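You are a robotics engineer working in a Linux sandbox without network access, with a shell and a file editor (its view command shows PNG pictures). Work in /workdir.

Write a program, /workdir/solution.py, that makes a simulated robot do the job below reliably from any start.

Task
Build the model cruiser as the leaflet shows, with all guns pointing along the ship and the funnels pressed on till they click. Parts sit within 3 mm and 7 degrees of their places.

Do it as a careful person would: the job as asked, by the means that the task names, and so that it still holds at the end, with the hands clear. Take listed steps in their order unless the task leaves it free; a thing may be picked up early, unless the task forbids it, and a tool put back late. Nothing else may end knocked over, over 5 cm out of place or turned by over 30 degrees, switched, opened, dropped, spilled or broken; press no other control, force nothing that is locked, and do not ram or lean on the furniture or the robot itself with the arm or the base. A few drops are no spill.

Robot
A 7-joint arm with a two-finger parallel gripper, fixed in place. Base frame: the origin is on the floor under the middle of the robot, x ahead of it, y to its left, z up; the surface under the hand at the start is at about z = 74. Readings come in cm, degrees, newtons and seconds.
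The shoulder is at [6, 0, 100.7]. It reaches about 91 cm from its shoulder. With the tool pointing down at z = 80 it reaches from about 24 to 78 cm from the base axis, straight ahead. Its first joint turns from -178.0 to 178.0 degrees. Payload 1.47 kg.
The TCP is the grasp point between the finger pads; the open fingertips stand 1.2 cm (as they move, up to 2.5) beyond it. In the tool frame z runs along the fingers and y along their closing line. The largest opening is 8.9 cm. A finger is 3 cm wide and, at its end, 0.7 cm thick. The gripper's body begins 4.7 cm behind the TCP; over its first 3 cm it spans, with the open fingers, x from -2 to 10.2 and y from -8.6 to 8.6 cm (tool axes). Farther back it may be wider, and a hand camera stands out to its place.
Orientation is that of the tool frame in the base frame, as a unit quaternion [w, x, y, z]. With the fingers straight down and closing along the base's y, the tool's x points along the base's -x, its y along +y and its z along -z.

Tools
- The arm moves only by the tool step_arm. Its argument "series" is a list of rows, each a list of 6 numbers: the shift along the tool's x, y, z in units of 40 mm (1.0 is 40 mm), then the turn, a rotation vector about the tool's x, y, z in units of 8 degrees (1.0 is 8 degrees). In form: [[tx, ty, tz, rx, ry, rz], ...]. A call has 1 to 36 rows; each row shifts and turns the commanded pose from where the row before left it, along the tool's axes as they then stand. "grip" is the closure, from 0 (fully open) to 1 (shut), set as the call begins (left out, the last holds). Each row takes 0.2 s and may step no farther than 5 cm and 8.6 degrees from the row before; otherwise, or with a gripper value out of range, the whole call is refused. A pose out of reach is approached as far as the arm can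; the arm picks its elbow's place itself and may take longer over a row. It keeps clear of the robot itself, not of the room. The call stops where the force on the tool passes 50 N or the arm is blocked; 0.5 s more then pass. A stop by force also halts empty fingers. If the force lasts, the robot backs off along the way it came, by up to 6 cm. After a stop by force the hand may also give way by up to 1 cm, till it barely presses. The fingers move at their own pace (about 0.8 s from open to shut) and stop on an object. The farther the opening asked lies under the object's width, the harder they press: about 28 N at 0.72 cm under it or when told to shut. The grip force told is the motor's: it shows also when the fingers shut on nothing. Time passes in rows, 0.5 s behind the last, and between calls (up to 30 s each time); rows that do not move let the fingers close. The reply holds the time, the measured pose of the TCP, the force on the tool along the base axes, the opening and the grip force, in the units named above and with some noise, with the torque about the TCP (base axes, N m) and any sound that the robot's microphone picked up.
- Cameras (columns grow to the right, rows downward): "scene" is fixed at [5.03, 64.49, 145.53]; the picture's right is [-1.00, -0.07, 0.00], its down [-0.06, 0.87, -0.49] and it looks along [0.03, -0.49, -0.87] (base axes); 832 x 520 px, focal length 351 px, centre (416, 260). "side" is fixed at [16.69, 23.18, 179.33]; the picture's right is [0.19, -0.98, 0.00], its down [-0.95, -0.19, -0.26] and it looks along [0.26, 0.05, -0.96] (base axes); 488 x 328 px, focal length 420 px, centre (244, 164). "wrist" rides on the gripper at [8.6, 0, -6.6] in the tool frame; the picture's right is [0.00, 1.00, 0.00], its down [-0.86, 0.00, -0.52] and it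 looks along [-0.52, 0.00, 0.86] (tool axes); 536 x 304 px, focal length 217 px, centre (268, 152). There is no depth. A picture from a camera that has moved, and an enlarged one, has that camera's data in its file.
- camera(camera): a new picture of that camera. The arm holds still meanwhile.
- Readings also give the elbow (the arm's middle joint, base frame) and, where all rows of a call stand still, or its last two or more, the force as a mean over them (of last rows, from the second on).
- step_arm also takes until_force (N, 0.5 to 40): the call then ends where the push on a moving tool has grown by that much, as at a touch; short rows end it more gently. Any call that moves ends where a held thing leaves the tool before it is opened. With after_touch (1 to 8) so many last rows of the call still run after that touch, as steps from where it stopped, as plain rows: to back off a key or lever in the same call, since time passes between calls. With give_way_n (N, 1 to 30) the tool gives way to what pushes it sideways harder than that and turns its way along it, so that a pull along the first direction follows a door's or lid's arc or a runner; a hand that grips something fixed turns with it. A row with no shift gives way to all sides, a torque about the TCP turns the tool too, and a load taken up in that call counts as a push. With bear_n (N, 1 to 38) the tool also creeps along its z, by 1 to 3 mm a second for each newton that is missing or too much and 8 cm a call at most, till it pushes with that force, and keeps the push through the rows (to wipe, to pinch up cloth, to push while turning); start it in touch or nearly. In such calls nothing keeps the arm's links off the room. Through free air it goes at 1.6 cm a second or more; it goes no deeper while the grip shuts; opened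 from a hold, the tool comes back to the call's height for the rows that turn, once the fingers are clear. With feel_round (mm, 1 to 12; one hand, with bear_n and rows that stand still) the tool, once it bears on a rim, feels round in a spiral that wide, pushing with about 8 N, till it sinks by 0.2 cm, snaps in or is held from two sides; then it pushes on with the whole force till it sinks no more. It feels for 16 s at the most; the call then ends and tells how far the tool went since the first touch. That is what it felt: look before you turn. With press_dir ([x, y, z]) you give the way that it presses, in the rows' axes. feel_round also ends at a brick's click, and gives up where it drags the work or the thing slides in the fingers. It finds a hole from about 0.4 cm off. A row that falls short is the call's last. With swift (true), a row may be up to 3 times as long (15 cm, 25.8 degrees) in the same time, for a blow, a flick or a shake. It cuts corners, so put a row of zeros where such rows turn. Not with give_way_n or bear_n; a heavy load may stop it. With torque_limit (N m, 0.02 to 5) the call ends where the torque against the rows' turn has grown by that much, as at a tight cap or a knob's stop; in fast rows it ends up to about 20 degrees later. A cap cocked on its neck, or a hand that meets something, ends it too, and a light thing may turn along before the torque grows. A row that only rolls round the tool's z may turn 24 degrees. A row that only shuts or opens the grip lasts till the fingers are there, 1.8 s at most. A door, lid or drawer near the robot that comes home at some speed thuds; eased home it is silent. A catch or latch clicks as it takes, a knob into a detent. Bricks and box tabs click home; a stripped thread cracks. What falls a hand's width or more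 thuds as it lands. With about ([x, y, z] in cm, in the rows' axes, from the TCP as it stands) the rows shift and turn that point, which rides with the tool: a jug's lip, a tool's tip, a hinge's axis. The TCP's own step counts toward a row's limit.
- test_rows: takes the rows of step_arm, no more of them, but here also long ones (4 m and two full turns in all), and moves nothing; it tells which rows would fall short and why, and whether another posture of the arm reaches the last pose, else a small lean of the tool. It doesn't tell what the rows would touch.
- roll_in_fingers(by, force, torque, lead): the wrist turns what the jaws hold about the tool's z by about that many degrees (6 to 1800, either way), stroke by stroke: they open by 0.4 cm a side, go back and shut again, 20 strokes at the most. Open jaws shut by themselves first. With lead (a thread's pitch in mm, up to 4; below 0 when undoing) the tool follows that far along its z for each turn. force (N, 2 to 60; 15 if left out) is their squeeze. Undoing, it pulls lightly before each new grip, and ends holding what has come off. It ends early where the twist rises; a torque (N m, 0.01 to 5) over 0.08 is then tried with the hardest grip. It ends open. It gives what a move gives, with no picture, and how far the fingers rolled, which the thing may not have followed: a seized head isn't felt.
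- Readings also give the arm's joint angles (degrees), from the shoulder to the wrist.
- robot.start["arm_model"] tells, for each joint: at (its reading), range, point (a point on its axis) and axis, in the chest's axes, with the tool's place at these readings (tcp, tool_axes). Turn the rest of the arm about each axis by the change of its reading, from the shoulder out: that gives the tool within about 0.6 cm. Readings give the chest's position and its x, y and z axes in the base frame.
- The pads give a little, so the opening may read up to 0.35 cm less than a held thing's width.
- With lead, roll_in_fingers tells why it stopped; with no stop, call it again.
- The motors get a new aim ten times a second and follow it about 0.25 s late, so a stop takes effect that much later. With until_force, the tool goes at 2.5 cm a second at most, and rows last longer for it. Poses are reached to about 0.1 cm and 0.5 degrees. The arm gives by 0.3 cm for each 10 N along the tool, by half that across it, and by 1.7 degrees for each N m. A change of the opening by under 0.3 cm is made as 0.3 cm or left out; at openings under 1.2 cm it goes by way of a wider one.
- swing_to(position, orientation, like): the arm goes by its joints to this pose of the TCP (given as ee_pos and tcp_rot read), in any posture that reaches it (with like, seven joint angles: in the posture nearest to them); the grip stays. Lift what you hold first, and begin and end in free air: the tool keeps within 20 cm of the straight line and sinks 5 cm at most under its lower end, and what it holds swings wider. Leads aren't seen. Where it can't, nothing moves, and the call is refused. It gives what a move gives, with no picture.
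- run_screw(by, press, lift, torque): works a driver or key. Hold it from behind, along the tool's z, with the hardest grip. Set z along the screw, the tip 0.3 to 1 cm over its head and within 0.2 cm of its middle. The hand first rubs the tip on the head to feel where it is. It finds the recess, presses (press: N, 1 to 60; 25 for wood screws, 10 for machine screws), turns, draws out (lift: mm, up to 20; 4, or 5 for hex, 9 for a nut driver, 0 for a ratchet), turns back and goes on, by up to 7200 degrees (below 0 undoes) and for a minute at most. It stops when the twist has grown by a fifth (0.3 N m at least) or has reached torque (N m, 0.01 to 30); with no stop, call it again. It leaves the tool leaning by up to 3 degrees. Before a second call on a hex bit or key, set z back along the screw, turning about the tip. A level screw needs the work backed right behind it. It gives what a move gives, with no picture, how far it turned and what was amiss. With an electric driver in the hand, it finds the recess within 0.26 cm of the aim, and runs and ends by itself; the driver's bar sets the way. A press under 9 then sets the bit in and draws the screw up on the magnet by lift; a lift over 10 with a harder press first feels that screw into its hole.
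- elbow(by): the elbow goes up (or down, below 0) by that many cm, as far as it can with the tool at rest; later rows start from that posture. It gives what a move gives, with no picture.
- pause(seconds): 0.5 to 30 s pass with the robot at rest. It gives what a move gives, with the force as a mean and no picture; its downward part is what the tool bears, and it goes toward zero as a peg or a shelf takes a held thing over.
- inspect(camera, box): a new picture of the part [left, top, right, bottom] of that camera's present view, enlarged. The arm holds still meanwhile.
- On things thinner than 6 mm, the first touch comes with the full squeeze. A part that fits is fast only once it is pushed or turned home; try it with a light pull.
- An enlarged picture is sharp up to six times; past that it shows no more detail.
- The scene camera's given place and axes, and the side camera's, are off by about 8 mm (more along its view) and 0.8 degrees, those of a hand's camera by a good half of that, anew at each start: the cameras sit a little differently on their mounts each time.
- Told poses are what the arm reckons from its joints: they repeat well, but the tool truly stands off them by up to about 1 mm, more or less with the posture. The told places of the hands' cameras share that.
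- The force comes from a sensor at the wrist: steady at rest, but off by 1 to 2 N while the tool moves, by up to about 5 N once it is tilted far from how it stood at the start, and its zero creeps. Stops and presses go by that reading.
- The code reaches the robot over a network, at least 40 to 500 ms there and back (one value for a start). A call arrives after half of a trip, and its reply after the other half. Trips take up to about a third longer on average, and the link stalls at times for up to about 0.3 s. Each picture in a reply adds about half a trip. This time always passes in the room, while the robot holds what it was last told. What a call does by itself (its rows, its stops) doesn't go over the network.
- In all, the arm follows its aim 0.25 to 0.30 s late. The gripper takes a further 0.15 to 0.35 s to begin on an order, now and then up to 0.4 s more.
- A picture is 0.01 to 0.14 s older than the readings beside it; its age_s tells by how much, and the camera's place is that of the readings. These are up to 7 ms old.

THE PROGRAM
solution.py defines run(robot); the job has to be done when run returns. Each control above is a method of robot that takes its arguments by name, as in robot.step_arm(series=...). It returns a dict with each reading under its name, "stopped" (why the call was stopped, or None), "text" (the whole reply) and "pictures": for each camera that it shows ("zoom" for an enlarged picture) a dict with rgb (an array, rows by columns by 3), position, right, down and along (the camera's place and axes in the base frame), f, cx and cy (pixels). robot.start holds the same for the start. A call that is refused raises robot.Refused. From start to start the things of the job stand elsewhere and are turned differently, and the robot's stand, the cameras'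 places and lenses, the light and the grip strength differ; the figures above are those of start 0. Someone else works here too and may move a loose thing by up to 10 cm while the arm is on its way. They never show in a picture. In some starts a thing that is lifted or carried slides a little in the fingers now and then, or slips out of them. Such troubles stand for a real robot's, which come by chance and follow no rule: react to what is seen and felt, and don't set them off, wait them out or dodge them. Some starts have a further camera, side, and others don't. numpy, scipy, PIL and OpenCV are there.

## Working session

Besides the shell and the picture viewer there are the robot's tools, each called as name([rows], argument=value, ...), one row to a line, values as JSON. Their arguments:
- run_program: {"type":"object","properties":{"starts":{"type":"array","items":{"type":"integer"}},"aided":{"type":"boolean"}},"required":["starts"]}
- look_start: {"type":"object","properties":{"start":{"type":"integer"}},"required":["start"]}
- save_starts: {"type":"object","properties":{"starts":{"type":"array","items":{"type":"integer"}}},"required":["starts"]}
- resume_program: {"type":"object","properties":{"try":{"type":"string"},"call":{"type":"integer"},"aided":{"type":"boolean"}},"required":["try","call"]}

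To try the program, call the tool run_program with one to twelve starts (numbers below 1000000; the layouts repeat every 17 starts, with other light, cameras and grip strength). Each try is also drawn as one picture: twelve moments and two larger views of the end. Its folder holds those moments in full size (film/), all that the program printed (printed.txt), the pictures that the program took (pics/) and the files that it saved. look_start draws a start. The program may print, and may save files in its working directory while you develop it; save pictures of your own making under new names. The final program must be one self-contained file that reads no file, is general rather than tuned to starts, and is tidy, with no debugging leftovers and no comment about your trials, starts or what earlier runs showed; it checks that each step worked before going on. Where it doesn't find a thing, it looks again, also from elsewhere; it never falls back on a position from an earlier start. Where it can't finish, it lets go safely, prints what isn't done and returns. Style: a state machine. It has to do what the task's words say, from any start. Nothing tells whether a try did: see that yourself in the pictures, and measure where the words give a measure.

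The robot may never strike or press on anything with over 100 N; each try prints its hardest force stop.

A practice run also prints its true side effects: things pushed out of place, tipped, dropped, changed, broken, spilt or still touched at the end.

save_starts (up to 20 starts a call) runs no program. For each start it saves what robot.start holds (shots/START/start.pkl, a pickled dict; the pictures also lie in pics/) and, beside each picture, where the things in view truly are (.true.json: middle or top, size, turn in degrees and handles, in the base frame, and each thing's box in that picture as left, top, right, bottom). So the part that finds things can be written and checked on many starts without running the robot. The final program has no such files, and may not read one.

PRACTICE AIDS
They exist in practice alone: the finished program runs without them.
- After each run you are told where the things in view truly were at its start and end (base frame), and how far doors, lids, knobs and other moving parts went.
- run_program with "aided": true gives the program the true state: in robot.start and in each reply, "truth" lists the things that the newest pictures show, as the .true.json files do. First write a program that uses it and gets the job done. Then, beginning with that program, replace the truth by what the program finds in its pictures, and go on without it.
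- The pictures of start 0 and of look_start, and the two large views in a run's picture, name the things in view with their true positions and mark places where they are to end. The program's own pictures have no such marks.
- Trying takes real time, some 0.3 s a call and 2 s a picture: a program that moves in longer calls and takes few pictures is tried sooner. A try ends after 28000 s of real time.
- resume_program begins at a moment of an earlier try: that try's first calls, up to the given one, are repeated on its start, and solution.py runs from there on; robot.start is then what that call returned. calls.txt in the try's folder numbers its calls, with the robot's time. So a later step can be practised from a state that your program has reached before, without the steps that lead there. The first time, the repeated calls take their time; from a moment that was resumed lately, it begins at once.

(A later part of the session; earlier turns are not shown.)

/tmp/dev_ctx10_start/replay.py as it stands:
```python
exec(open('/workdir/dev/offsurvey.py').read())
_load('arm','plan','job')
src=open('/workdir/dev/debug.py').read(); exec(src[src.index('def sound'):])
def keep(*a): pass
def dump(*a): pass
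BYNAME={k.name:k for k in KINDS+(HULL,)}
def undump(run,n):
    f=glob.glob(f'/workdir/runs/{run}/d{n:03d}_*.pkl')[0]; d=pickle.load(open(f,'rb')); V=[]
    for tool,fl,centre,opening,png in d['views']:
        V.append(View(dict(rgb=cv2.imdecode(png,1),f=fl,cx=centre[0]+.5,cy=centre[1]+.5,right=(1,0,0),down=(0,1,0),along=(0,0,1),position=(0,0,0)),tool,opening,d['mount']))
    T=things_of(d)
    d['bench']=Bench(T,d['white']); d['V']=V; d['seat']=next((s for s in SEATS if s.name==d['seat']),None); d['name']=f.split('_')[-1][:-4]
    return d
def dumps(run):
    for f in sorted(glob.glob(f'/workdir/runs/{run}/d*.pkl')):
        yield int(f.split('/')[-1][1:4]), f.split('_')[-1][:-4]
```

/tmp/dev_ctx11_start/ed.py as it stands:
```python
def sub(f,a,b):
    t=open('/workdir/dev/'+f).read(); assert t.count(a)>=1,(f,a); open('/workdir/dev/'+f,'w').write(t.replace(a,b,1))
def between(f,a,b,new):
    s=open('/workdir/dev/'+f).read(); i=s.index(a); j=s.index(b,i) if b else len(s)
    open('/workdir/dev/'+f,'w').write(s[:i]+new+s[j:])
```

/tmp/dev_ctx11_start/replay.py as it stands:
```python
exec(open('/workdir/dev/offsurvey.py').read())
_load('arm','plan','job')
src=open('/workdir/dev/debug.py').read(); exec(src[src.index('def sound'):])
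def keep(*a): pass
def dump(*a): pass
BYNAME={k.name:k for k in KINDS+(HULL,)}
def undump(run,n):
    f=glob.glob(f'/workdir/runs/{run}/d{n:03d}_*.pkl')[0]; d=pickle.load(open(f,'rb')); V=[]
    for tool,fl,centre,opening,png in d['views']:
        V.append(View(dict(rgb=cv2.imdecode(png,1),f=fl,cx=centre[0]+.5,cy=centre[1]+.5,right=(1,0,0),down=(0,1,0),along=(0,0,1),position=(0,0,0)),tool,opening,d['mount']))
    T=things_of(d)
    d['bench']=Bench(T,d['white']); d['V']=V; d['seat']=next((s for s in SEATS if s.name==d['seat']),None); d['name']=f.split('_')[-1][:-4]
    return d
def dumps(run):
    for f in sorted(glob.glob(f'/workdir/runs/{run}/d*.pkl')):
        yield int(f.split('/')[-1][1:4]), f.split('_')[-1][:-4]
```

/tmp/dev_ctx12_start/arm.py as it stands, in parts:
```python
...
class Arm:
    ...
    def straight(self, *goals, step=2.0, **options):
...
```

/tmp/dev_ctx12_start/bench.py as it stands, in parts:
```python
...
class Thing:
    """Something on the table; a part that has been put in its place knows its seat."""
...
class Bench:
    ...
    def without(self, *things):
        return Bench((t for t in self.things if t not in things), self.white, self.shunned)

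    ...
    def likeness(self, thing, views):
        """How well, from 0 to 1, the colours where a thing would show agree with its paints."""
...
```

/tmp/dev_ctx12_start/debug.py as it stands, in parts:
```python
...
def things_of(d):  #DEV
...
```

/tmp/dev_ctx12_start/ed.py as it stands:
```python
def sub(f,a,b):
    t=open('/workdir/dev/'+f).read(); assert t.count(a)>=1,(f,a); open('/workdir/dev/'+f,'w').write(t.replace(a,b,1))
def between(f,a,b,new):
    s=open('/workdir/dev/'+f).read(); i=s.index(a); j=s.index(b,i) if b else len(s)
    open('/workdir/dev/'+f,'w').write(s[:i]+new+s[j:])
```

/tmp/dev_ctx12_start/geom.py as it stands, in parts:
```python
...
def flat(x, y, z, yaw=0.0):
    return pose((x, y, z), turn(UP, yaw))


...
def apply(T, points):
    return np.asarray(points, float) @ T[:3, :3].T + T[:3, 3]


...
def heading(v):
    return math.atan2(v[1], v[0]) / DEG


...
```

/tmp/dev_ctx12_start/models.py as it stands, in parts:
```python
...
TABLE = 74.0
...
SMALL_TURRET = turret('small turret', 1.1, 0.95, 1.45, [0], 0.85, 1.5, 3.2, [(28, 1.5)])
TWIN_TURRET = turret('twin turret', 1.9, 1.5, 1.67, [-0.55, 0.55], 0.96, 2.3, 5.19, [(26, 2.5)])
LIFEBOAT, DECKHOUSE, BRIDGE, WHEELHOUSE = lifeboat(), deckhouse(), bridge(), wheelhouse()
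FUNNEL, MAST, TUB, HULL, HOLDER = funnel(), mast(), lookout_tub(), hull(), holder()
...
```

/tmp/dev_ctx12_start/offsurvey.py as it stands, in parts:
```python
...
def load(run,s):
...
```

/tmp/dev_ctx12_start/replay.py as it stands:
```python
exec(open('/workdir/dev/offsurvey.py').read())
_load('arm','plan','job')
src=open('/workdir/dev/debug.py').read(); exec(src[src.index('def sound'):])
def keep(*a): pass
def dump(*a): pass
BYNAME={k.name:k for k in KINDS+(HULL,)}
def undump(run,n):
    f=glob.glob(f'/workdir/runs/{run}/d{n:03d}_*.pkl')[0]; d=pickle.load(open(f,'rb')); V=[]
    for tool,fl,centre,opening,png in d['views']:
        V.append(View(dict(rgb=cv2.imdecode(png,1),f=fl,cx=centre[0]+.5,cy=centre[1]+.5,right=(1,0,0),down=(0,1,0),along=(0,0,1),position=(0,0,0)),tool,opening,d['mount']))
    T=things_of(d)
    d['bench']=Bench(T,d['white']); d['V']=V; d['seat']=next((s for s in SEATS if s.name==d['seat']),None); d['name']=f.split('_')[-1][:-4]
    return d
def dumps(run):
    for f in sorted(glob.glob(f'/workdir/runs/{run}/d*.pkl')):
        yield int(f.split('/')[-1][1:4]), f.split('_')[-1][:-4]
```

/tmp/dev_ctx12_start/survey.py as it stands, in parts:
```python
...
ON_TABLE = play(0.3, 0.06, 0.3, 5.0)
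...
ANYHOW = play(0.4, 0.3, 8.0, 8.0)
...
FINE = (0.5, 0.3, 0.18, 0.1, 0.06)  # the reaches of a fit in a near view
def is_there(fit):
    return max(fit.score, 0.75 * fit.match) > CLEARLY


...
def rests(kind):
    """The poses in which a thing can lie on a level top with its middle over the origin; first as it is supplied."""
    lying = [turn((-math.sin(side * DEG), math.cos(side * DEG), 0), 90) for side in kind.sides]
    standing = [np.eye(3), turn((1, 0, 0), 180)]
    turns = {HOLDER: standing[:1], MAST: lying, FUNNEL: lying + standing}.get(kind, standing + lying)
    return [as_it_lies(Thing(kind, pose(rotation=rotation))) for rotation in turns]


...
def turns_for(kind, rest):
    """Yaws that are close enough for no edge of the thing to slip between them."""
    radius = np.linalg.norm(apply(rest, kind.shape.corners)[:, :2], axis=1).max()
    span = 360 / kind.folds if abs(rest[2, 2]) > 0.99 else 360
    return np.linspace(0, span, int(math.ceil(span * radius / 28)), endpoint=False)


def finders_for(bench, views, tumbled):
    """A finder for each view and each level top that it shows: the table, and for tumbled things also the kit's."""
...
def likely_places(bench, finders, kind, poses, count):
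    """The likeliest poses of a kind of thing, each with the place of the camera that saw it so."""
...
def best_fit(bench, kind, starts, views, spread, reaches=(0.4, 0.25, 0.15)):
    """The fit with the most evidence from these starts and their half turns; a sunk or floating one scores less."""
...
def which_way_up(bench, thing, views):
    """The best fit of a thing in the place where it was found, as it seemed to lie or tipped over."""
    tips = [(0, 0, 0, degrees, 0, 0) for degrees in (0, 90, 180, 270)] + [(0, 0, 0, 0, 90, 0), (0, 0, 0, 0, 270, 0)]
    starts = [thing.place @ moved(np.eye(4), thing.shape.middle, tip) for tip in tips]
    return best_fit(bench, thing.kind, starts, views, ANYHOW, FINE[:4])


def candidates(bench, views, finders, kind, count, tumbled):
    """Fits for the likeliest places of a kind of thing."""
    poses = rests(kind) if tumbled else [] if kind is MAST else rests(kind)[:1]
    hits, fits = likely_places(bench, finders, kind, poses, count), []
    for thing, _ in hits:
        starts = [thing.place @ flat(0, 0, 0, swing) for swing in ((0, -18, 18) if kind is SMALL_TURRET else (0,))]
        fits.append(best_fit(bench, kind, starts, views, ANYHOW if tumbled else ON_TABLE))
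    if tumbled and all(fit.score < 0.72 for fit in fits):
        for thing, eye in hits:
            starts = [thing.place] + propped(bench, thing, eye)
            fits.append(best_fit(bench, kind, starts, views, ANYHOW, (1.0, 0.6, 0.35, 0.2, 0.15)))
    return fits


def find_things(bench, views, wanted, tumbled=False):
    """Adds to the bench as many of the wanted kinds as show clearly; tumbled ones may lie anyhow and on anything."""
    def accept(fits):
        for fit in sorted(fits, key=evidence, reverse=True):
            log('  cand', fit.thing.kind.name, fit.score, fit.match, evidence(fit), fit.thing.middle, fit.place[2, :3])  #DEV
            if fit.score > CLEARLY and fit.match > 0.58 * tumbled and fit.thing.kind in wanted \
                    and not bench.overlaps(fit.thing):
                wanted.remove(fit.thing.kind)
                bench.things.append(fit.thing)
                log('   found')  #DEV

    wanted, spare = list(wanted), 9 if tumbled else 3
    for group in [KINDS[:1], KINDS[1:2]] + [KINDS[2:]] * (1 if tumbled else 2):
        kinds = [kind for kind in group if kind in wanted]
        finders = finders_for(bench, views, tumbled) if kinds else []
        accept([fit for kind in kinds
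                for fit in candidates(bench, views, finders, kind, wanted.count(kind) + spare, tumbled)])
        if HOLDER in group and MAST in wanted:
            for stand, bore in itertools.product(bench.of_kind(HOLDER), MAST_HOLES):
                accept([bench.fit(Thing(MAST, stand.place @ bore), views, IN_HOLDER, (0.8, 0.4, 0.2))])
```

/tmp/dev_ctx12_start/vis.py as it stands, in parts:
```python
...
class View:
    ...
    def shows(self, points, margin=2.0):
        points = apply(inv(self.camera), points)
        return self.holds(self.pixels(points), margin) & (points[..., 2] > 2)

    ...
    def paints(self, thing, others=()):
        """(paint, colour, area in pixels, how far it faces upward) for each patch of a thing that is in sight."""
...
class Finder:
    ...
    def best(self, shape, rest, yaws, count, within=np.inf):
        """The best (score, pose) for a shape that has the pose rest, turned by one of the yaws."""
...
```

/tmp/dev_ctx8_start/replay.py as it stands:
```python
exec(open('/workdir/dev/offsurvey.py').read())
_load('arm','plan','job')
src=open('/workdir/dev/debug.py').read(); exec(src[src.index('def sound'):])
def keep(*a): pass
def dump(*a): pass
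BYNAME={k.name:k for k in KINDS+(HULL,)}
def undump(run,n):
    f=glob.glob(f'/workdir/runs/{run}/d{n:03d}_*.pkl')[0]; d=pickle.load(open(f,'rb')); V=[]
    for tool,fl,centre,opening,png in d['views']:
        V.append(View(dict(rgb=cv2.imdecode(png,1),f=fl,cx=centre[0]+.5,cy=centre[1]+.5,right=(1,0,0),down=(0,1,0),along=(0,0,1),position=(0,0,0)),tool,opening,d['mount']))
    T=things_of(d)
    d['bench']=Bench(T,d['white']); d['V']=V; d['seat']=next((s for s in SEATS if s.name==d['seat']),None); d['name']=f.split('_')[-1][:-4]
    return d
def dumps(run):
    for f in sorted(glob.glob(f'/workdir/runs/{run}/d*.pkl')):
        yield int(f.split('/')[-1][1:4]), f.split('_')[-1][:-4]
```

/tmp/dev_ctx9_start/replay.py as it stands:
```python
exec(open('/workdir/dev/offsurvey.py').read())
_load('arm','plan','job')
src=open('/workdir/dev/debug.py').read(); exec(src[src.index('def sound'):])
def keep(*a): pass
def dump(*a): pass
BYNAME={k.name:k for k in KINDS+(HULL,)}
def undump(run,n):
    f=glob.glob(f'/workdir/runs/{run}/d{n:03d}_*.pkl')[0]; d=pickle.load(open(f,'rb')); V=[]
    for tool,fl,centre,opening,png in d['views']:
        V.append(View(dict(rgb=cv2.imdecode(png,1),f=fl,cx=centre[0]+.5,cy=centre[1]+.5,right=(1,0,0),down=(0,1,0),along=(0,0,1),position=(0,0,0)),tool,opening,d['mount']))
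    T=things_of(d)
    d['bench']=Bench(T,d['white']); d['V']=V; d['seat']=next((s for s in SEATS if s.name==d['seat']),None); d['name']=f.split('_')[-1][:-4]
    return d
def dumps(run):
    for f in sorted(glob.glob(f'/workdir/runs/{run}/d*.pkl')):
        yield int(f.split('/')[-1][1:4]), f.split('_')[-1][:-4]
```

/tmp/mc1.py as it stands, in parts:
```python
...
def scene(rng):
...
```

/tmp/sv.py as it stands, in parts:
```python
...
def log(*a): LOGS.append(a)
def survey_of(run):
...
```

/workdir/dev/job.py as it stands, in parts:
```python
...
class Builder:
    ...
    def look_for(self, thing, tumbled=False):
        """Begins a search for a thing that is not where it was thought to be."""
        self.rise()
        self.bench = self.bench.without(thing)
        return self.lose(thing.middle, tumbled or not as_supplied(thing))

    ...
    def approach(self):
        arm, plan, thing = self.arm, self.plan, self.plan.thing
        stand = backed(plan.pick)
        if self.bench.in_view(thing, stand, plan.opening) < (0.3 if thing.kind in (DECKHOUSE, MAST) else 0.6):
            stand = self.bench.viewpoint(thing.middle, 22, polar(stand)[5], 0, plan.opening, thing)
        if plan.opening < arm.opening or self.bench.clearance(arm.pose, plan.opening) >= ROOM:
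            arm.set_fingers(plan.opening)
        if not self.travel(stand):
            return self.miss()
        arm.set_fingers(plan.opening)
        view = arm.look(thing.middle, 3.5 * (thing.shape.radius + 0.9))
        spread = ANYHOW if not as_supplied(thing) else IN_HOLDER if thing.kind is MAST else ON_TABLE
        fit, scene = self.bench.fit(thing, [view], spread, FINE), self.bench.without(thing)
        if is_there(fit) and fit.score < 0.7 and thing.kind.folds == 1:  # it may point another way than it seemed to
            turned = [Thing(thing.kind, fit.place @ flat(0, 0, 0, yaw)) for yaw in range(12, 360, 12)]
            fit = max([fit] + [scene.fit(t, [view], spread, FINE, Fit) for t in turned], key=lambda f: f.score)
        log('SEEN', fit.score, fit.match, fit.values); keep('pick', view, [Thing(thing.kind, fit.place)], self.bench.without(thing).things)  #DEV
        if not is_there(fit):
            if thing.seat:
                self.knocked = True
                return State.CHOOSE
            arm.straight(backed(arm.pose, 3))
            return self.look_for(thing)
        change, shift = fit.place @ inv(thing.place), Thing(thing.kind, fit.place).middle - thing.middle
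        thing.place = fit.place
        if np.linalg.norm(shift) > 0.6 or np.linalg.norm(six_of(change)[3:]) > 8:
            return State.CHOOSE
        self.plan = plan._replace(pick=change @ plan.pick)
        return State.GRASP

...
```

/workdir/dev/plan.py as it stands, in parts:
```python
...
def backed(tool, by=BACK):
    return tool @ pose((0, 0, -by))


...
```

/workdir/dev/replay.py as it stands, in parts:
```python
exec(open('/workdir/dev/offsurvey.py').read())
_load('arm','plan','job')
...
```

View /workdir/v/m.png

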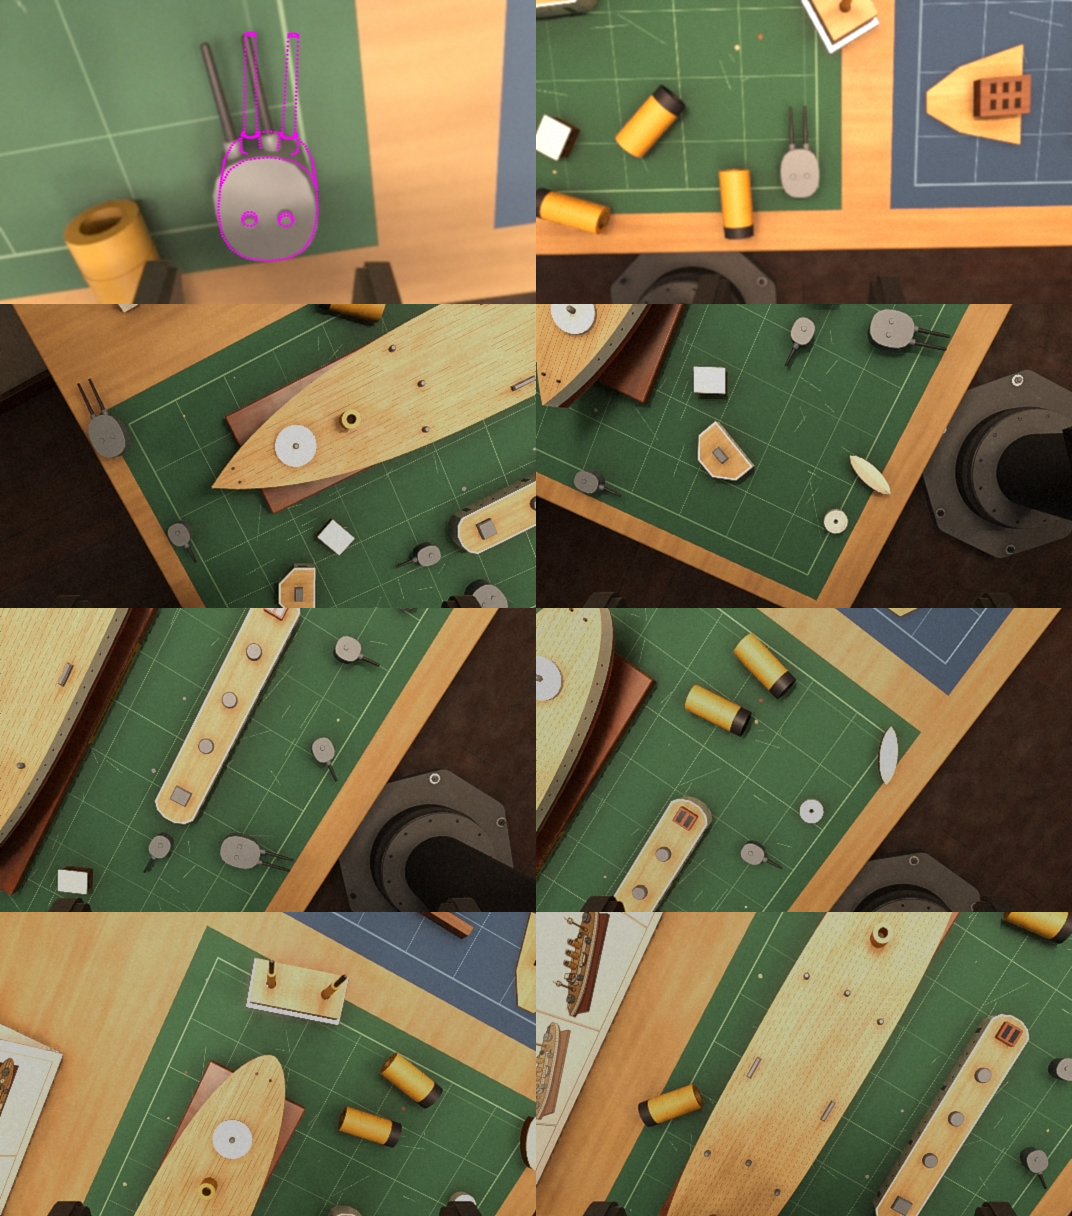

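```bash
cd /workdir; sed -n 120,200p dev/bench.py; cat /tmp/sv.py; grep -n "STUDIED\|GONE\|SEARCHED" runs/042_start124/log.txt | head -24 | cut -c1-140; ls runs/042_start124/pics | head -30
```

```text
                high = drawn_in(high)
                across, down = joined(*high), joined(high[1], goal)
                if clear(across, room) and clear(down, min(0.8 * ends[1], 0.6 + inward[1])) \
                        and clear(joined(start, high[0]), min(0.8 * ends[0] - 0.05, 0.6)):
                    across = rising_late([high[0]] + across, room) if load and not inward[0] else [high[0]] + across
                    return [from_polar(values) for values in joined(start, across[0]) + across[1:] + down]
        return None

    def in_view(self, thing, tool, opening):
        """The share of a thing's edges that the hand's camera would have in sight.

        It counts less for a mast seen from its end, and nothing for a turret whose muzzle is hidden.
        """
        camera = tool @ CAMERA
        own = thing.shape.points[thing.shape.visible(apply(inv(thing.place), camera[:3, 3]))]
        own = own[::1 + len(own) // 60]
        points = apply(thing.place, own)
        seen = apply(inv(camera), points)
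        shown = (np.abs(seen[:, :2]) < seen[:, 2:] * (1.15, 0.66)).all(1)
        for shape, place in [(hand(opening, False), tool)] + [(t.shape, t.place) for t in self.without(thing).things]:
            shown &= ~shape.hides(apply(inv(place), camera[:3, 3]), apply(inv(place), points))
        if thing.kind in TURRETS:
            return shown.mean() * (shown[own[:, 0] < thing.shape.low[0] + 1.2].sum() > 1)
        aslant = np.linalg.norm(np.cross(thing.place[:3, 2], unit(thing.middle - camera[:3, 3])))
        return shown.mean() * (min(aslant / 0.4, 1) if thing.kind is MAST else 1)

    def viewpoint(self, point, distance, twist, lean, opening=WIDEST, thing=None):
        """A free tool pose whose camera looks at the point, as near to this twist and lean as may be."""
        poses, costs = [], []
        for a, b in itertools.product(range(-165, 166, 15), (-30, -15, 0, 10, 20, 30)):
            T = hand_pose((0, 0, 0), heading(point - SHOULDER) + 180 + a, b)
            camera = T @ CAMERA
            poses.append(shifted(T, point - distance * unit(camera[:3, 2] - 0.15 * camera[:3, 1]) - camera[:3, 3]))
            costs.append(abs(a - twist) / 30 + abs(b - lean) / 10)
        costs = costs + Posture(poses).strain + np.where(self.arm_clear(poses), 0, np.inf)
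        for share, k in itertools.product((0.7, 0.35), np.argsort(costs)[:np.isfinite(costs).sum()]):
            in_sight = not thing or self.in_view(thing, poses[k], opening) > share
            if in_sight and self.clearance(poses[k], opening) >= ROOM:
                return poses[k]
        return None

    def likeness(self, thing, views):
        """How well, from 0 to 1, the colours where a thing would show agree with its paints."""
        agreements, weights = [0.7], [8.0]
        for view in views if self.white is not None else ():
            for paint, colour, area, upward in view.paints(thing, self.things):
                (red, green, blue), wall = np.log(colour / self.white), min(1.2 * (1 - upward), 1)
                least, most, redness, blueness = PAINTS[paint] + wall * WALL_SHADE
                light = (red + green + blue) / 3
                off = np.array([light - np.clip(light, least, most), red - green - redness, blue - green - blueness])
                off /= np.array([0.2, 0.15, 0.19]) * (1 + 0.4 * wall)
                agreements.append(math.exp(-0.5 * np.sum(off[:1 if paint == 'black' else 3] ** 2)))
                weights.append(math.sqrt(area) * (2.2 - wall))
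        return float(np.average(agreements, weights=weights))

    def fit(self, thing, views, spread, reaches, fitter=surest_fit, frame=None):
        """Fits a thing to the views. The fit has its place, and a score that counts its colours too."""
        fit = self.fit_together([thing], views, pose(thing.middle) if frame is None else frame, spread, reaches, fitter)
        fit.place = fit.change @ thing.place
        fit.thing = Thing(thing.kind, fit.place)
        fit.score = fit.match * (0.4 + 0.6 * self.without(thing).likeness(fit.thing, views))
        return fit

    def fit_together(self, things, views, frame, spread, reaches, fitter=surest_fit):
        """Fits things to the views as one body that shifts and turns in a frame. The fit has the change of its pose."""
        sightings = [view.sighting(t.shape, t.place, self.without(t).things) for view in views for t in things]

        def model(values):
            change = frame @ nudge(values[:6]) @ inv(frame)
            changes = {view: inv(view.camera) @ change @ view.camera for view in views}
            return [Sighting(s.view, s.shape, changes[s.view] @ s.place, s.blockers, values[6]) for s in sightings]

        fit = fitter(model, spread + (SWELL,), reaches)
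        fit.change = frame @ nudge(fit.values[:6]) @ inv(frame)
        return fit


exec(open('/workdir/dev/replay.py').read())
import sys
LOGS=[]
def log(*a): LOGS.append(a)
def survey_of(run):
    fs=[f for f in sorted(glob.glob(f'/workdir/runs/{run}/pics/*.png')) if '/000_' not in f]
    k=max(i for i,f in enumerate(fs[:4]) if 'wrist' in f); fs=fs[k:k+11]
    P=[pic(f) for f in fs]; V=[View(p,opening=8.88) for p in P]
    for v in V: v.tool=v.told@inv(CAMERA)
    sc,H=find_hull(V[0]); hull=Thing(HULL,H); bench=Bench([hull])
    hull.place=bench.fit(hull,V[:1],LEVEL,(1.2,.6,.4)).place
    obstacles,spots=find_surroundings(V[0],hull); bench.things+=obstacles
    of=[v for v in V if v.shows(apply(hull.place,hull.shape.points)).mean()>.25]
    hull.place,M=calibrate(hull,of)
    for v in V: v.remount(M)
    bench.white=np.median([c for v in of for p,c,a,u in v.paints(hull) if p=='white' and u>.9 and a>200],axis=0)
    return bench,V[1:7]
if __name__=='__main__':
  for run in sys.argv[1:]:
    bench,V=survey_of(run); LOGS.clear(); t0=time.time()
    want=[s.kind for s in SEATS]+[HOLDER]
    find_things(bench,V,want)
    for t in bench.things:
        if t.kind in want: want.remove(t.kind)
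    found=[(LOGS[i-1][1],round(LOGS[i-1][2],2)) for i,l in enumerate(LOGS) if l[0]=='   found']
    tr=truth(int(run.split('start')[1]))
    bad=[(t.kind.name,t.middle.round(1)) for t in bench.things if t.kind in KINDS and t.kind not in (FUNNEL,HOLDER) and min(np.linalg.norm(np.array(o['centre'])[:2]-t.middle[:2]) for o in tr if t.kind.name in o['name'])>.5]
    print(run,'%.0fs'%(time.time()-t0),'missing',[k.name for k in want],'weak',sorted(found,key=lambda f:f[1])[:4],'bad',bad,flush=True)
    if os.environ.get('M'):
        for m in bench.of_kind(MAST)[:2]:
            for v in V:
                for p,c,a,u in v.paints(m,bench.things): l=np.log(c/bench.white); print('    ',p,'%.0f %.1f'%(a,u),np.array([l.mean(),l[0]-l[1],l[2]-l[1]]).round(2))
135:  25.5 SEARCHED []
147:  26.3 STUDIED mast 0.181 0.259 [74.41 29.19 81.02] [0.04 0.99 0.11]
169:  27.3 SEARCHED []
180:  28.1 STUDIED mast 0.188 0.304 [74.62 29.35 80.67] [ 0.01 -0.99 -0.12]
198:  29.2 SEARCHED []
213:  30.0 STUDIED mast 0.177 0.25 [74.49 29.34 80.89] [0.   1.   0.07]
232:  31.1 SEARCHED []
248:  32.0 STUDIED mast 0.181 0.293 [74.51 29.18 80.65] [-0.04  1.    0.  ]
270:  33.1 SEARCHED []
281:  33.9 STUDIED mast 0.172 0.253 [74.46 29.24 80.96] [-0.06 -0.99  0.12]
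305:  39.9 SEARCHED ['mast']
337:  53.5 SEARCHED ['mast']
357:  54.6 SEARCHED []
372:  55.5 STUDIED mast 0.186 0.288 [74.6  29.43 81.05] [-0.02  1.   -0.06]
391:  56.5 SEARCHED []
405:  57.4 STUDIED mast 0.194 0.295 [74.55 29.25 80.81] [-0.08  0.99 -0.1 ]
423:  58.5 SEARCHED []
434:  59.4 STUDIED mast 0.18 0.26 [74.48 29.3  80.97] [0.02 0.99 0.11]
1393: 134.0 SEARCHED []
1403: 134.9 STUDIED mast 0.345 0.633 [57.03 50.72 80.38] [-0.68  0.73  0.08]
1422: 135.3 SEARCHED []
1437: 136.0 STUDIED mast 0.146 0.946 [74.85 29.46 80.59] [-0.  0.  1.]
1457: 136.4 SEARCHED []
1471: 137.1 STUDIED mast 0.141 0.942 [74.85 29.46 80.55] [ 0. -0.  1.]
000_scene.json
000_scene.png
000_side.json
000_side.png
000_wrist.json
000_wrist.png
008_wrist.json
008_wrist.png
012_zoom.json
012_zoom.png
016_zoom.json
016_zoom.png
020_zoom.json
020_zoom.png
024_zoom.json
024_zoom.png
030_zoom.json
030_zoom.png
036_zoom.json
036_zoom.png
040_zoom.json
040_zoom.png
044_zoom.json
044_zoom.png
048_zoom.json
048_zoom.png
052_zoom.json
052_zoom.png
056_zoom.json
056_zoom.png
```

```bash
cd /workdir; for s in 125 129 123; do echo == $s; grep -n "PLAN\|DOWN\|ERROR\|HELD\|BASE\|LEFT" runs/042_start$s/log.txt | awk '/PLAN/{p=$0; n=0; buf=""} {buf=buf"\n"$0} /DOWN/{n++; if(n==2){print buf} else if(n>2){print $0}}' | cut -c1-170 | head -44; done
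```

```text
== 125

884:  67.0 PLAN funnel cost 10.1 w 2.4/4.1 lean 33 60 str 61.2 60.2 tw 7 -119 tilt 0.0 pad [-1.9  0.   4. ] at [20.83 56.   75.26] True
904:  73.0 HELD funnel 0.668 [-0.26  0.04 -0.12 -0.06  0.88  0.27  0.01]
906:  73.9 BASE 0.716 [ 0.01  0.   -0.01  0.01  0.01 -0.12  0.01]
908:  73.9 ERROR 0.366 [-0.33  0.17  6.46  0.35 -0.42 -0.27]
913:  74.5 HELD funnel 0.764 [-0.26  0.04 -0.15 -0.07  0.3   0.14  0.01]
915:  75.4 BASE 0.813 [ 0.02  0.02 -0.02 -0.02 -0.02 -0.07  0.  ]
917:  75.4 ERROR 0.087 [-0.03 -0.08  0.09 -0.46  0.02 -0.25]
919:  75.4 LEFT [0.01 0.  ]
922:  75.4 DOWN 0.513 [-0.6 -0.6  0.4] True 
927:  76.0 HELD funnel 0.756 [-0.    0.01  0.01 -0.01  0.18 -0.18  0.01]
929:  76.8 BASE 0.788 [ 0.03  0.01 -0.01 -0.01 -0.01 -0.08  0.  ]
931:  76.8 ERROR 0.102 [ 0.09  0.05 -0.04 -0.6  -0.16 -0.15]
933:  76.8 LEFT [-0.05  0.04]
936:  76.9 DOWN 0.508 [-0.2 -0.8  0.1] True 
951:  78.3 DOWN 0.494 [-0.3 -0.7  0. ] True 
965:  79.7 DOWN 0.466 [-0.3 -0.8  0. ] True 
980:  81.2 DOWN 0.489 [-0.5 -0.8  0.2] True 
996:  82.7 DOWN 0.587 [-0.3 -0.5  0. ] True 
1012:  83.7 DOWN 0.555 [-0.4 -0.5  0.3] True 
1027:  84.6 DOWN 0.566 [-0.4 -0.7 -0.1] True 
1042:  90.4 DOWN -0.108 [-0.7 -1.   4.4] False 
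== 129

145:  16.9 PLAN small turret cost 2.5 w 1.9/3.6 lean 15 15 str 43.6 63.1 tw 77 92 tilt 0.0 pad [ 1.  -0.   2.9] at [19.07 50.27 74.82] True
168:  17.7 HELD small turret 0.724 [-0.01  0.03  0.05  0.21  0.75  0.2   0.01]
170:  18.0 BASE 0.902 [ 0.   -0.    0.   -0.04 -0.02  0.    0.  ]
172:  18.0 ERROR 0.138 [-0.13  0.02  2.69  0.2  -0.56 -0.08]
177:  18.5 HELD small turret 0.765 [ 0.02  0.03  0.01  0.12  1.01  0.11 -0.  ]
179:  18.8 BASE 0.893 [ 0.    0.   -0.   -0.01  0.    0.    0.  ]
181:  18.8 ERROR 0.092 [ 0.09 -0.02  0.06 -0.23 -0.51  0.09]
183:  18.8 LEFT [-0.04 -0.03]
186:  18.8 DOWN 0.474 [ 0.5 -0.4 -0.6] True 
191:  19.4 HELD small turret 0.769 [-0.    0.    0.   -0.    0.09  0.04  0.  ]
193:  19.6 BASE 0.889 [-0.   -0.   -0.   -0.01 -0.    0.    0.  ]
195:  19.6 ERROR 0.053 [ 0.02  0.05 -0.02 -0.26 -0.59  0.05]
196:  19.6 LEFT [-0.05 -0.02]
199:  19.7 DOWN 0.491 [ 0.2 -0.4  0.1] True 
214:  20.5 DOWN 0.694 [0.7 0.  0.1] True 
229:  21.3 DOWN 0.605 [0.3 0.  0.5] True 
245:  22.3 DOWN 0.644 [1.4 0.7 0.5] True 
259:  23.3 DOWN 0.625 [ 0.1 -0.3  0. ] True 
273:  24.2 DOWN 0.621 [0.2 0.1 0.3] True 
287:  25.2 DOWN 0.627 [0.  0.  0.4] True 
301:  26.0 DOWN -0.014 [ 0.  -0.3  0. ] True 

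457:  39.2 PLAN lifeboat cost 0.4 w 1.6/3.3 lean 0 0 str 42.7 56.4 tw -21 -84 tilt 0.0 pad [0.  0.  2.8] at [51.31 21.77 74.74] True
477:  40.0 HELD lifeboat 0.767 [-0.01  0.03  0.04 -0.23 -0.91 -0.34 -0.01]
479:  40.4 BASE 0.924 [-0.01  0.01 -0.01 -0.   -0.01  0.04 -0.01]
481:  40.4 ERROR 0.033 [ 0.03  0.    2.53  0.37 -1.09  0.3 ]
486:  40.9 HELD lifeboat 0.728 [ 0.01  0.02  0.03 -0.03 -0.98 -0.12 -0.01]
488:  41.2 BASE 0.934 [-0.    0.   -0.01 -0.02  0.    0.01  0.  ]
490:  41.3 ERROR 0.034 [-0.03  0.01  0.01 -0.   -0.37  0.08]
491:  41.3 LEFT [ 0.02 -0.03]
494:  41.3 DOWN 0.219 [ 0.1 -0.5 -0.2] True 
499:  41.8 HELD lifeboat 0.709 [-0.02  0.    0.02 -0.13 -0.29 -0.16 -0.02]
501:  42.1 BASE 0.94 [-0.   -0.   -0.01 -0.02 -0.01  0.   -0.  ]
503:  42.1 ERROR 0.052 [-0.05  0.02 -0.04  0.14 -0.66  0.25]
505:  42.1 LEFT [-0.03  0.  ]
508:  42.1 DOWN 0.022 [ 0.1 -0.4  0.3] True 
== 123

98:  13.1 PLAN small turret cost 0.2 w 1.9/3.6 lean 0 0 str 51.5 58.0 tw 22 105 tilt 0.0 pad [0.  0.  2.8] at [61.68 16.58 74.82] True
118:  13.9 HELD small turret 0.768 [ 0.03 -0.01 -0.01 -0.18  0.38 -0.03 -0.  ]
120:  14.1 BASE 0.911 [ 0.    0.    0.   -0.01  0.03  0.    0.01]
122:  14.1 ERROR 0.07 [ 0.06  0.02  2.86 -0.03 -0.25  0.11]
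127:  14.7 HELD small turret 0.745 [ 0.04 -0.01 -0.01  0.04  0.51 -0.21 -0.  ]
129:  14.9 BASE 0.928 [ 0.    0.    0.   -0.02  0.02 -0.    0.01]
131:  14.9 ERROR 0.03 [-0.03  0.02  0.05 -0.01  0.07  0.31]
132:  14.9 LEFT [ 0.01 -0.03]
135:  14.9 DOWN 0.438 [ 0.  -0.2 -0.2] True 
140:  15.4 HELD small turret 0.736 [ 0.   -0.   -0.01 -0.06  0.09 -0.05 -0.  ]
142:  15.6 BASE 0.931 [ 0.    0.    0.   -0.    0.01  0.    0.01]
144:  15.6 ERROR 0.053 [ 0.05  0.02  0.04 -0.11 -0.04  0.35]
145:  15.6 LEFT [-0.05  0.02]
148:  15.6 DOWN 0.096 [ 0.2 -0.1  0.5] True 

654:  59.7 PLAN bridge cost 0.4 w 3.5/5.2 lean 0 0 str 50.5 61.6 tw 133 15 tilt 0.0 pad [-0.   0.2  2.8] at [14.4  57.54 75.04] True
674:  60.0 HELD bridge 0.823 [-0.03  0.    0.01 -0.02 -0.44  0.43 -0.01]
676:  60.8 BASE 0.846 [ 0.01 -0.01 -0.01  0.18 -0.15  0.   -0.01]
678:  60.8 ERROR 0.174 [ 0.1  -0.14  2.71 -0.41  0.05 -0.62]
683:  61.0 HELD bridge 0.833 [-0.03  0.    0.01 -0.07 -0.31  0.38 -0.01]
685:  61.8 BASE 0.89 [ 0.01 -0.01 -0.01  0.11 -0.17  0.06 -0.  ]
687:  61.8 ERROR 0.07 [ 0.07 -0.02 -0.01  0.05  0.24 -0.2 ]
691:  61.8 LEFT [ 0.11 -0.15]
694:  61.8 DOWN 0.503 [-0.4  0.   1. ] True 
699:  62.0 HELD bridge 0.84 [-0.    0.    0.    0.06 -0.07 -0.06 -0.  ]
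701:  62.7 BASE 0.894 [ 0.01 -0.01 -0.01  0.12 -0.18  0.01 -0.  ]
703:  62.7 ERROR 0.122 [-0.12 -0.03  0.06 -0.01  0.3  -0.08]
705:  62.7 LEFT [0.01 0.04]
708:  62.7 DOWN 0.009 [-1.  -0.6  4.3] False 
```

```bash
cd /workdir; cat > /tmp/h1.py <<'E'
__name__='x'; exec(open('/tmp/sv.py').read())
bench,V=survey_of('042_start124')
find_things(bench,V,[DECKHOUSE])
H=Thing(HOLDER,flat(73.65,27.4,TABLE,-29))
for v in V: print(v.shows(apply(H.place,HOLDER.shape.corners)).mean())
fit=bench.fit(H,V,ON_TABLE,(0.4,.25,.15),Fit); print(fit.score,fit.match,fit.values)
F=finders_for(bench,V,False)
for f in F: print([(round(s,2),p[:2,3].round(1)) for s,p in f.best(HOLDER.shape,rests(HOLDER)[0],turns_for(HOLDER,rests(HOLDER)[0]),7)])
ims=[v.raw[:,:,::-1] for v in V]
cv2.imwrite('/workdir/v/m.png',np.vstack([np.hstack(ims[i:i+2]) for i in range(2,len(ims),2)]))
d=undump('042_start124',3)
for sp in (ON_TABLE,ANYHOW):
    fit=d['bench'].fit(H,d['V'],sp,(0.4,.25,.15),Fit); print(fit.score,fit.match,fit.values)
E
python3 /tmp/h1.py
```

```text
0.0
0.0
0.0
0.0
1.0
0.0
0.5798592953743761 0.9057942920384574 [ 0.018 -0.017 -0.001  0.09   0.074  0.092 -0.004]
[(0.45, array([30.3, 73.1])), (0.41, array([32.7, 75.7])), (0.37, array([34.3, 71.3])), (0.36, array([20.2, 63.2])), (0.36, array([29. , 71.8])), (0.35, array([24.3, 67.4])), (0.35, array([37.3, 71.4]))]
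[(0.47, array([ 9.9, 49.9])), (0.46, array([14. , 45.8])), (0.44, array([16.9, 53.8])), (0.42, array([34.3, 32.8])), (0.41, array([25.2, 41.9])), (0.39, array([11.5, 48.4])), (0.39, array([10. , 53.1]))]
[(0.45, array([37.5, 32.7])), (0.44, array([25.8, 41.3])), (0.42, array([50.8, 16.3])), (0.41, array([37.5, 29.6])), (0.41, array([40.9, 26.4])), (0.41, array([48.8, 18.3])), (0.39, array([21.7, 38.1]))]
[(0.47, array([60.2,  9.3])), (0.46, array([63. , 12.2])), (0.46, array([64.3, 13.5])), (0.46, array([65.4, 14.5])), (0.46, array([65.9, 15.1])), (0.45, array([59.2,  8.4])), (0.45, array([68.4, 17.6]))]
[(0.65, array([73.7, 27.4])), (0.47, array([69.9, 19.2])), (0.46, array([67.7, 16.9])), (0.42, array([75.5, 33.6])), (0.39, array([73. , 26.2])), (0.39, array([74.4, 34.7])), (0.39, array([64.9, 19.9]))]
[(0.31, array([58.2, 50.4])), (0.3, array([45. , 63.6])), (0.3, array([65.9, 42.7])), (0.29, array([69.3, 39.3])), (0.29, array([59. , 49.6])), (0.29, array([62.6, 46. ])), (0.28, array([68.6, 40. ]))]
0.7148387431677369 0.8717545648387035 [-0.024 -0.084  0.002  0.142  0.168  0.287  0.   ]
0.7909787007162921 0.9646081716052342 [-0.012 -0.092  0.027  1.845  1.709  0.263 -0.   ]
```

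View /workdir/v/m.png

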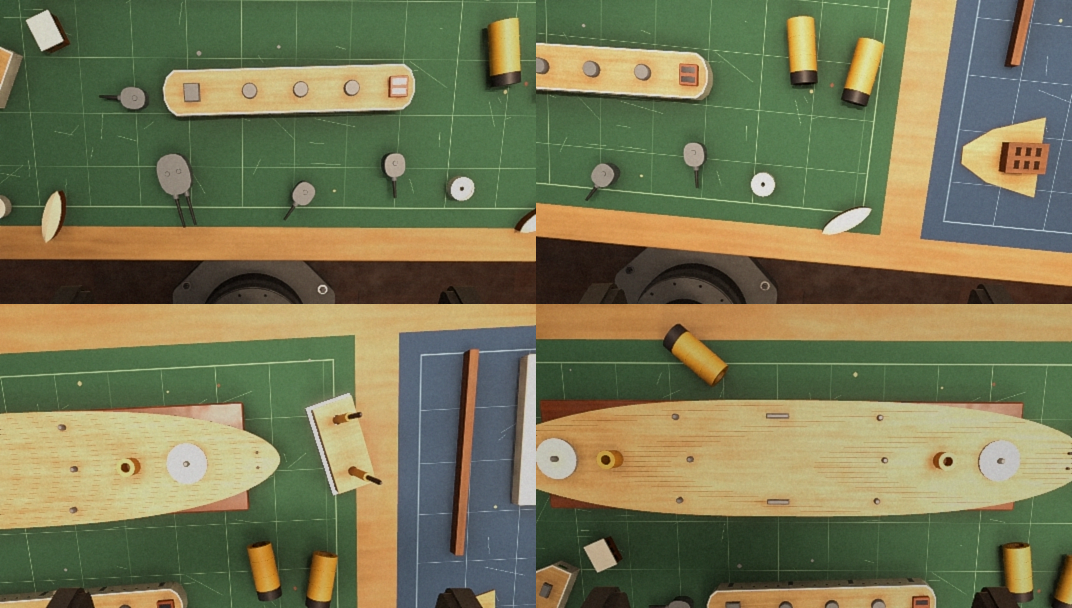

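```bash
cd /workdir; cat > /tmp/h2.py <<'E'
__name__='x'; exec(open('/tmp/sv.py').read())
for run in sys.argv[1:]:
    bench,V=survey_of(run)
    d=pickle.load(open(sorted(glob.glob(f'/workdir/runs/{run}/c0*.pkl'))[0],'rb'))
    H=next(t for t in things_of(d) if t.kind is HOLDER)
    H.place=bench.fit(Thing(HOLDER,flat(*H.place[:2,3],TABLE,heading(H.place[:,0]))),V,ON_TABLE,(0.4,.25,.15),Fit).place
    out=[]
    for v in V:
        for p,c,a,u in v.paints(H,bench.things): l=np.log(c/bench.white); out.append('%.0f u%.0f %s'%(a,u,np.array([l.mean(),l[0]-l[1],l[2]-l[1]]).round(2)))
    print(run[9:],'%.2f'%bench.likeness(H,V),' | '.join(out),flush=True)
E
python3 /tmp/h2.py 042_start12{1,2,3,4,5,6} & python3 /tmp/h2.py 042_start1{27,28,29,30,31,32}; wait; grep -n "^def prism" -A8 dev/geom.py; grep -n "class Solid" -A52 dev/geom.py | grep -n "paint\|top"
```

```text
121 0.94 3894 u1 [-0.33  0.24 -0.39] | 1611 u1 [-0.46  0.26 -0.39] | 329 u0 [-1.64  0.18 -0.38]
127 0.97 3802 u1 [-0.39  0.25 -0.35] | 296 u0 [-1.88  0.29 -0.46] | 1122 u1 [-0.56  0.27 -0.37] | 272 u0 [-1.55  0.28 -0.49]
122 0.92 3903 u1 [-0.26  0.28 -0.38] | 2353 u1 [-0.44  0.36 -0.45] | 912 u0 [-1.54  0.36 -0.48] | 667 u1 [-0.3   0.25 -0.38]
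128 0.95 1905 u1 [-0.27  0.22 -0.35] | 484 u0 [-1.46  0.32 -0.53] | 3039 u1 [-0.46  0.28 -0.38]
129 0.92 676 u0 [-1.32  0.22 -0.23] | 1914 u1 [-0.34  0.29 -0.38] | 246 u-0 [-1.36  0.34 -0.33] | 3074 u1 [-0.43  0.31 -0.4 ]
123 0.94 777 u0 [-1.68  0.21 -0.43] | 3201 u1 [-0.5   0.26 -0.39] | 3412 u1 [-0.46  0.24 -0.38]
124 0.40 3489 u1 [-0.15  0.08 -0.34]
130 0.94 340 u-0 [-1.71  0.36 -0.52] | 375 u1 [-0.29  0.23 -0.42] | 3740 u1 [-0.29  0.24 -0.39] | 250 u-0 [-1.41  0.36 -0.58] | 1096 u1 [-0.42  0.3  -0.44]
125 0.94 688 u-0 [-0.98  0.17 -0.38] | 3396 u1 [-0.34  0.24 -0.38] | 3629 u1 [-0.39  0.23 -0.36] | 235 u-0 [-1.72  0.32 -0.53] | 1467 u1 [-0.44  0.27 -0.39] | 402 u-0 [-1.53  0.32 -0.45] | 1384 u1 [-0.37  0.23 -0.36]
131 0.90 3671 u1 [-0.39  0.33 -0.4 ] | 225 u0 [-1.54  0.41 -0.5 ] | 1467 u1 [-0.52  0.36 -0.44] | 360 u0 [-1.57  0.33 -0.45] | 609 u1 [-0.4   0.3  -0.42]
126 0.82 3450 u1 [-0.3   0.25 -0.4 ] | 3159 u1 [-0.46  0.38 -0.48]
132 0.99 1866 u1 [-0.42  0.27 -0.36] | 3020 u1 [-0.49  0.29 -0.38]
136:def prism(outline, low, high, place=None, paint=None, seen=True, top=None):
137-    return Solid([(outline, low), (outline, high)], place, paint, seen, top)
138-
139-
140-def lathe(profile, place=None, paint=None, n=24, seen=True):
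141-    return Solid([(circle(r, n), z) for r, z in profile], place, paint, seen)
142-
143-
144-def box(low, high):
2:94-    """A convex body made of outlines stacked along z, with its edges and face planes; its top may differ in paint."""
4:96-    def __init__(self, layers, place=None, paint=None, seen=True, top=None):
26:118-        self.patches = [Patch(paint, apply(place, walls), faces @ place[:3, :3].T),
27:119-                        level_patch(paint, rings[0], -1, place), level_patch(top or paint, rings[-1], 1, place)]
44:136-def prism(outline, low, high, place=None, paint=None, seen=True, top=None):
45:137-    return Solid([(outline, low), (outline, high)], place, paint, seen, top)
48:140-def lathe(profile, place=None, paint=None, n=24, seen=True):
49:141-    return Solid([(circle(r, n), z) for r, z in profile], place, paint, seen)
```

```bash
cd /workdir; cat > /tmp/h3.py <<'E'
__name__='x'; exec(open('/tmp/sv.py').read())
bench,V=survey_of('042_start124')
H=Thing(HOLDER,flat(73.65,27.4,TABLE,-29))
print(bench.white,[v.paints(H,bench.things) for v in V])
E
python3 /tmp/h3.py
python3 - <<'E'
exec(open('/workdir/dev/ed.py').read())
sub('survey.py','''    poses = rests(kind) if tumbled else [] if kind is MAST else rests(kind)[:1]
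    hits, fits = likely_places(bench, finders, kind, poses, count), []
    for thing, _ in hits:
        starts = [thing.place @ flat(0, 0, 0, swing) for swing in ((0, -18, 18) if kind is SMALL_TURRET else (0,))]
''','''    poses = rests(kind) if tumbled else [] if kind is MAST else rests(kind)[:1]
    hits, fits = likely_places(bench, finders, kind, poses, count), []
    swings = {SMALL_TURRET: (0, -18, 18), TWIN_TURRET: (0, -13, 13)}.get(kind, (0,))
    for thing, _ in hits:
        starts = [thing.place @ flat(0, 0, 0, swing) for swing in swings]
''')
sub('survey.py','''        kinds = [kind for kind in group if kind in wanted]
        finders = finders_for(bench, views, tumbled) if kinds else []
        accept([fit for kind in kinds
                for fit in candidates(bench, views, finders, kind, wanted.count(kind) + spare, tumbled)])
''','''        kinds, anyhow = [kind for kind in group if kind in wanted], tumbled and HOLDER not in group
        finders = finders_for(bench, views, anyhow) if kinds else []
        accept([fit for kind in kinds
                for fit in candidates(bench, views, finders, kind, wanted.count(kind) + spare, anyhow)])
''')
sub('survey.py','''    return best_fit(bench, thing.kind, starts, views, ANYHOW, FINE[:4])
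''','''    return best_heading(bench, best_fit(bench, thing.kind, starts, views, ANYHOW, FINE[:4]), views, ANYHOW)


def best_heading(bench, fit, views, spread):
    """The fit; or, as a weak one may have the part pointing the wrong way, the best of it and its turns."""
    kind = fit.thing.kind
    yaws = range(12, 360 // kind.folds, 12) if fit.score < 0.7 and kind.folds <= 2 and fit.place[2, 2] > 0.9 else ()
    turned = [bench.fit(Thing(kind, fit.place @ flat(0, 0, 0, yaw)), views, spread, FINE, Fit) for yaw in yaws]
    return max([fit] + turned, key=lambda f: f.score + 0.02 * (f is fit))
''')
sub('job.py','''        fit, scene = self.bench.fit(thing, [view], spread, FINE), self.bench.without(thing)
        if is_there(fit) and fit.score < 0.7 and thing.kind.folds == 1:  # it may point another way than it seemed to
            turned = [Thing(thing.kind, fit.place @ flat(0, 0, 0, yaw)) for yaw in range(12, 360, 12)]
            fit = max([fit] + [scene.fit(t, [view], spread, FINE, Fit) for t in turned], key=lambda f: f.score)
''','''        fit = best_heading(self.bench.without(thing), self.bench.fit(thing, [view], spread, FINE), [view], spread)
''')
sub('job.py','''            arm.straight(backed(arm.pose, 3))
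            return self.look_for(thing)
''','''            arm.straight(backed(arm.pose, 3))
            self.tries[self.seat.name, 'not there'] += 1
            return self.look_for(thing, tumbled=self.tries[self.seat.name, 'not there'] > 1)
''')
E
cd /workdir; dev/b
```

```text
[205.113 203.845 200.801] [[], [], [], [], [('wood', array([208.687, 190.755, 133.096], dtype=float32), np.float64(3490.9924857315436), np.float64(0.9999999999997221))], []]
2487 ../solution.py
```

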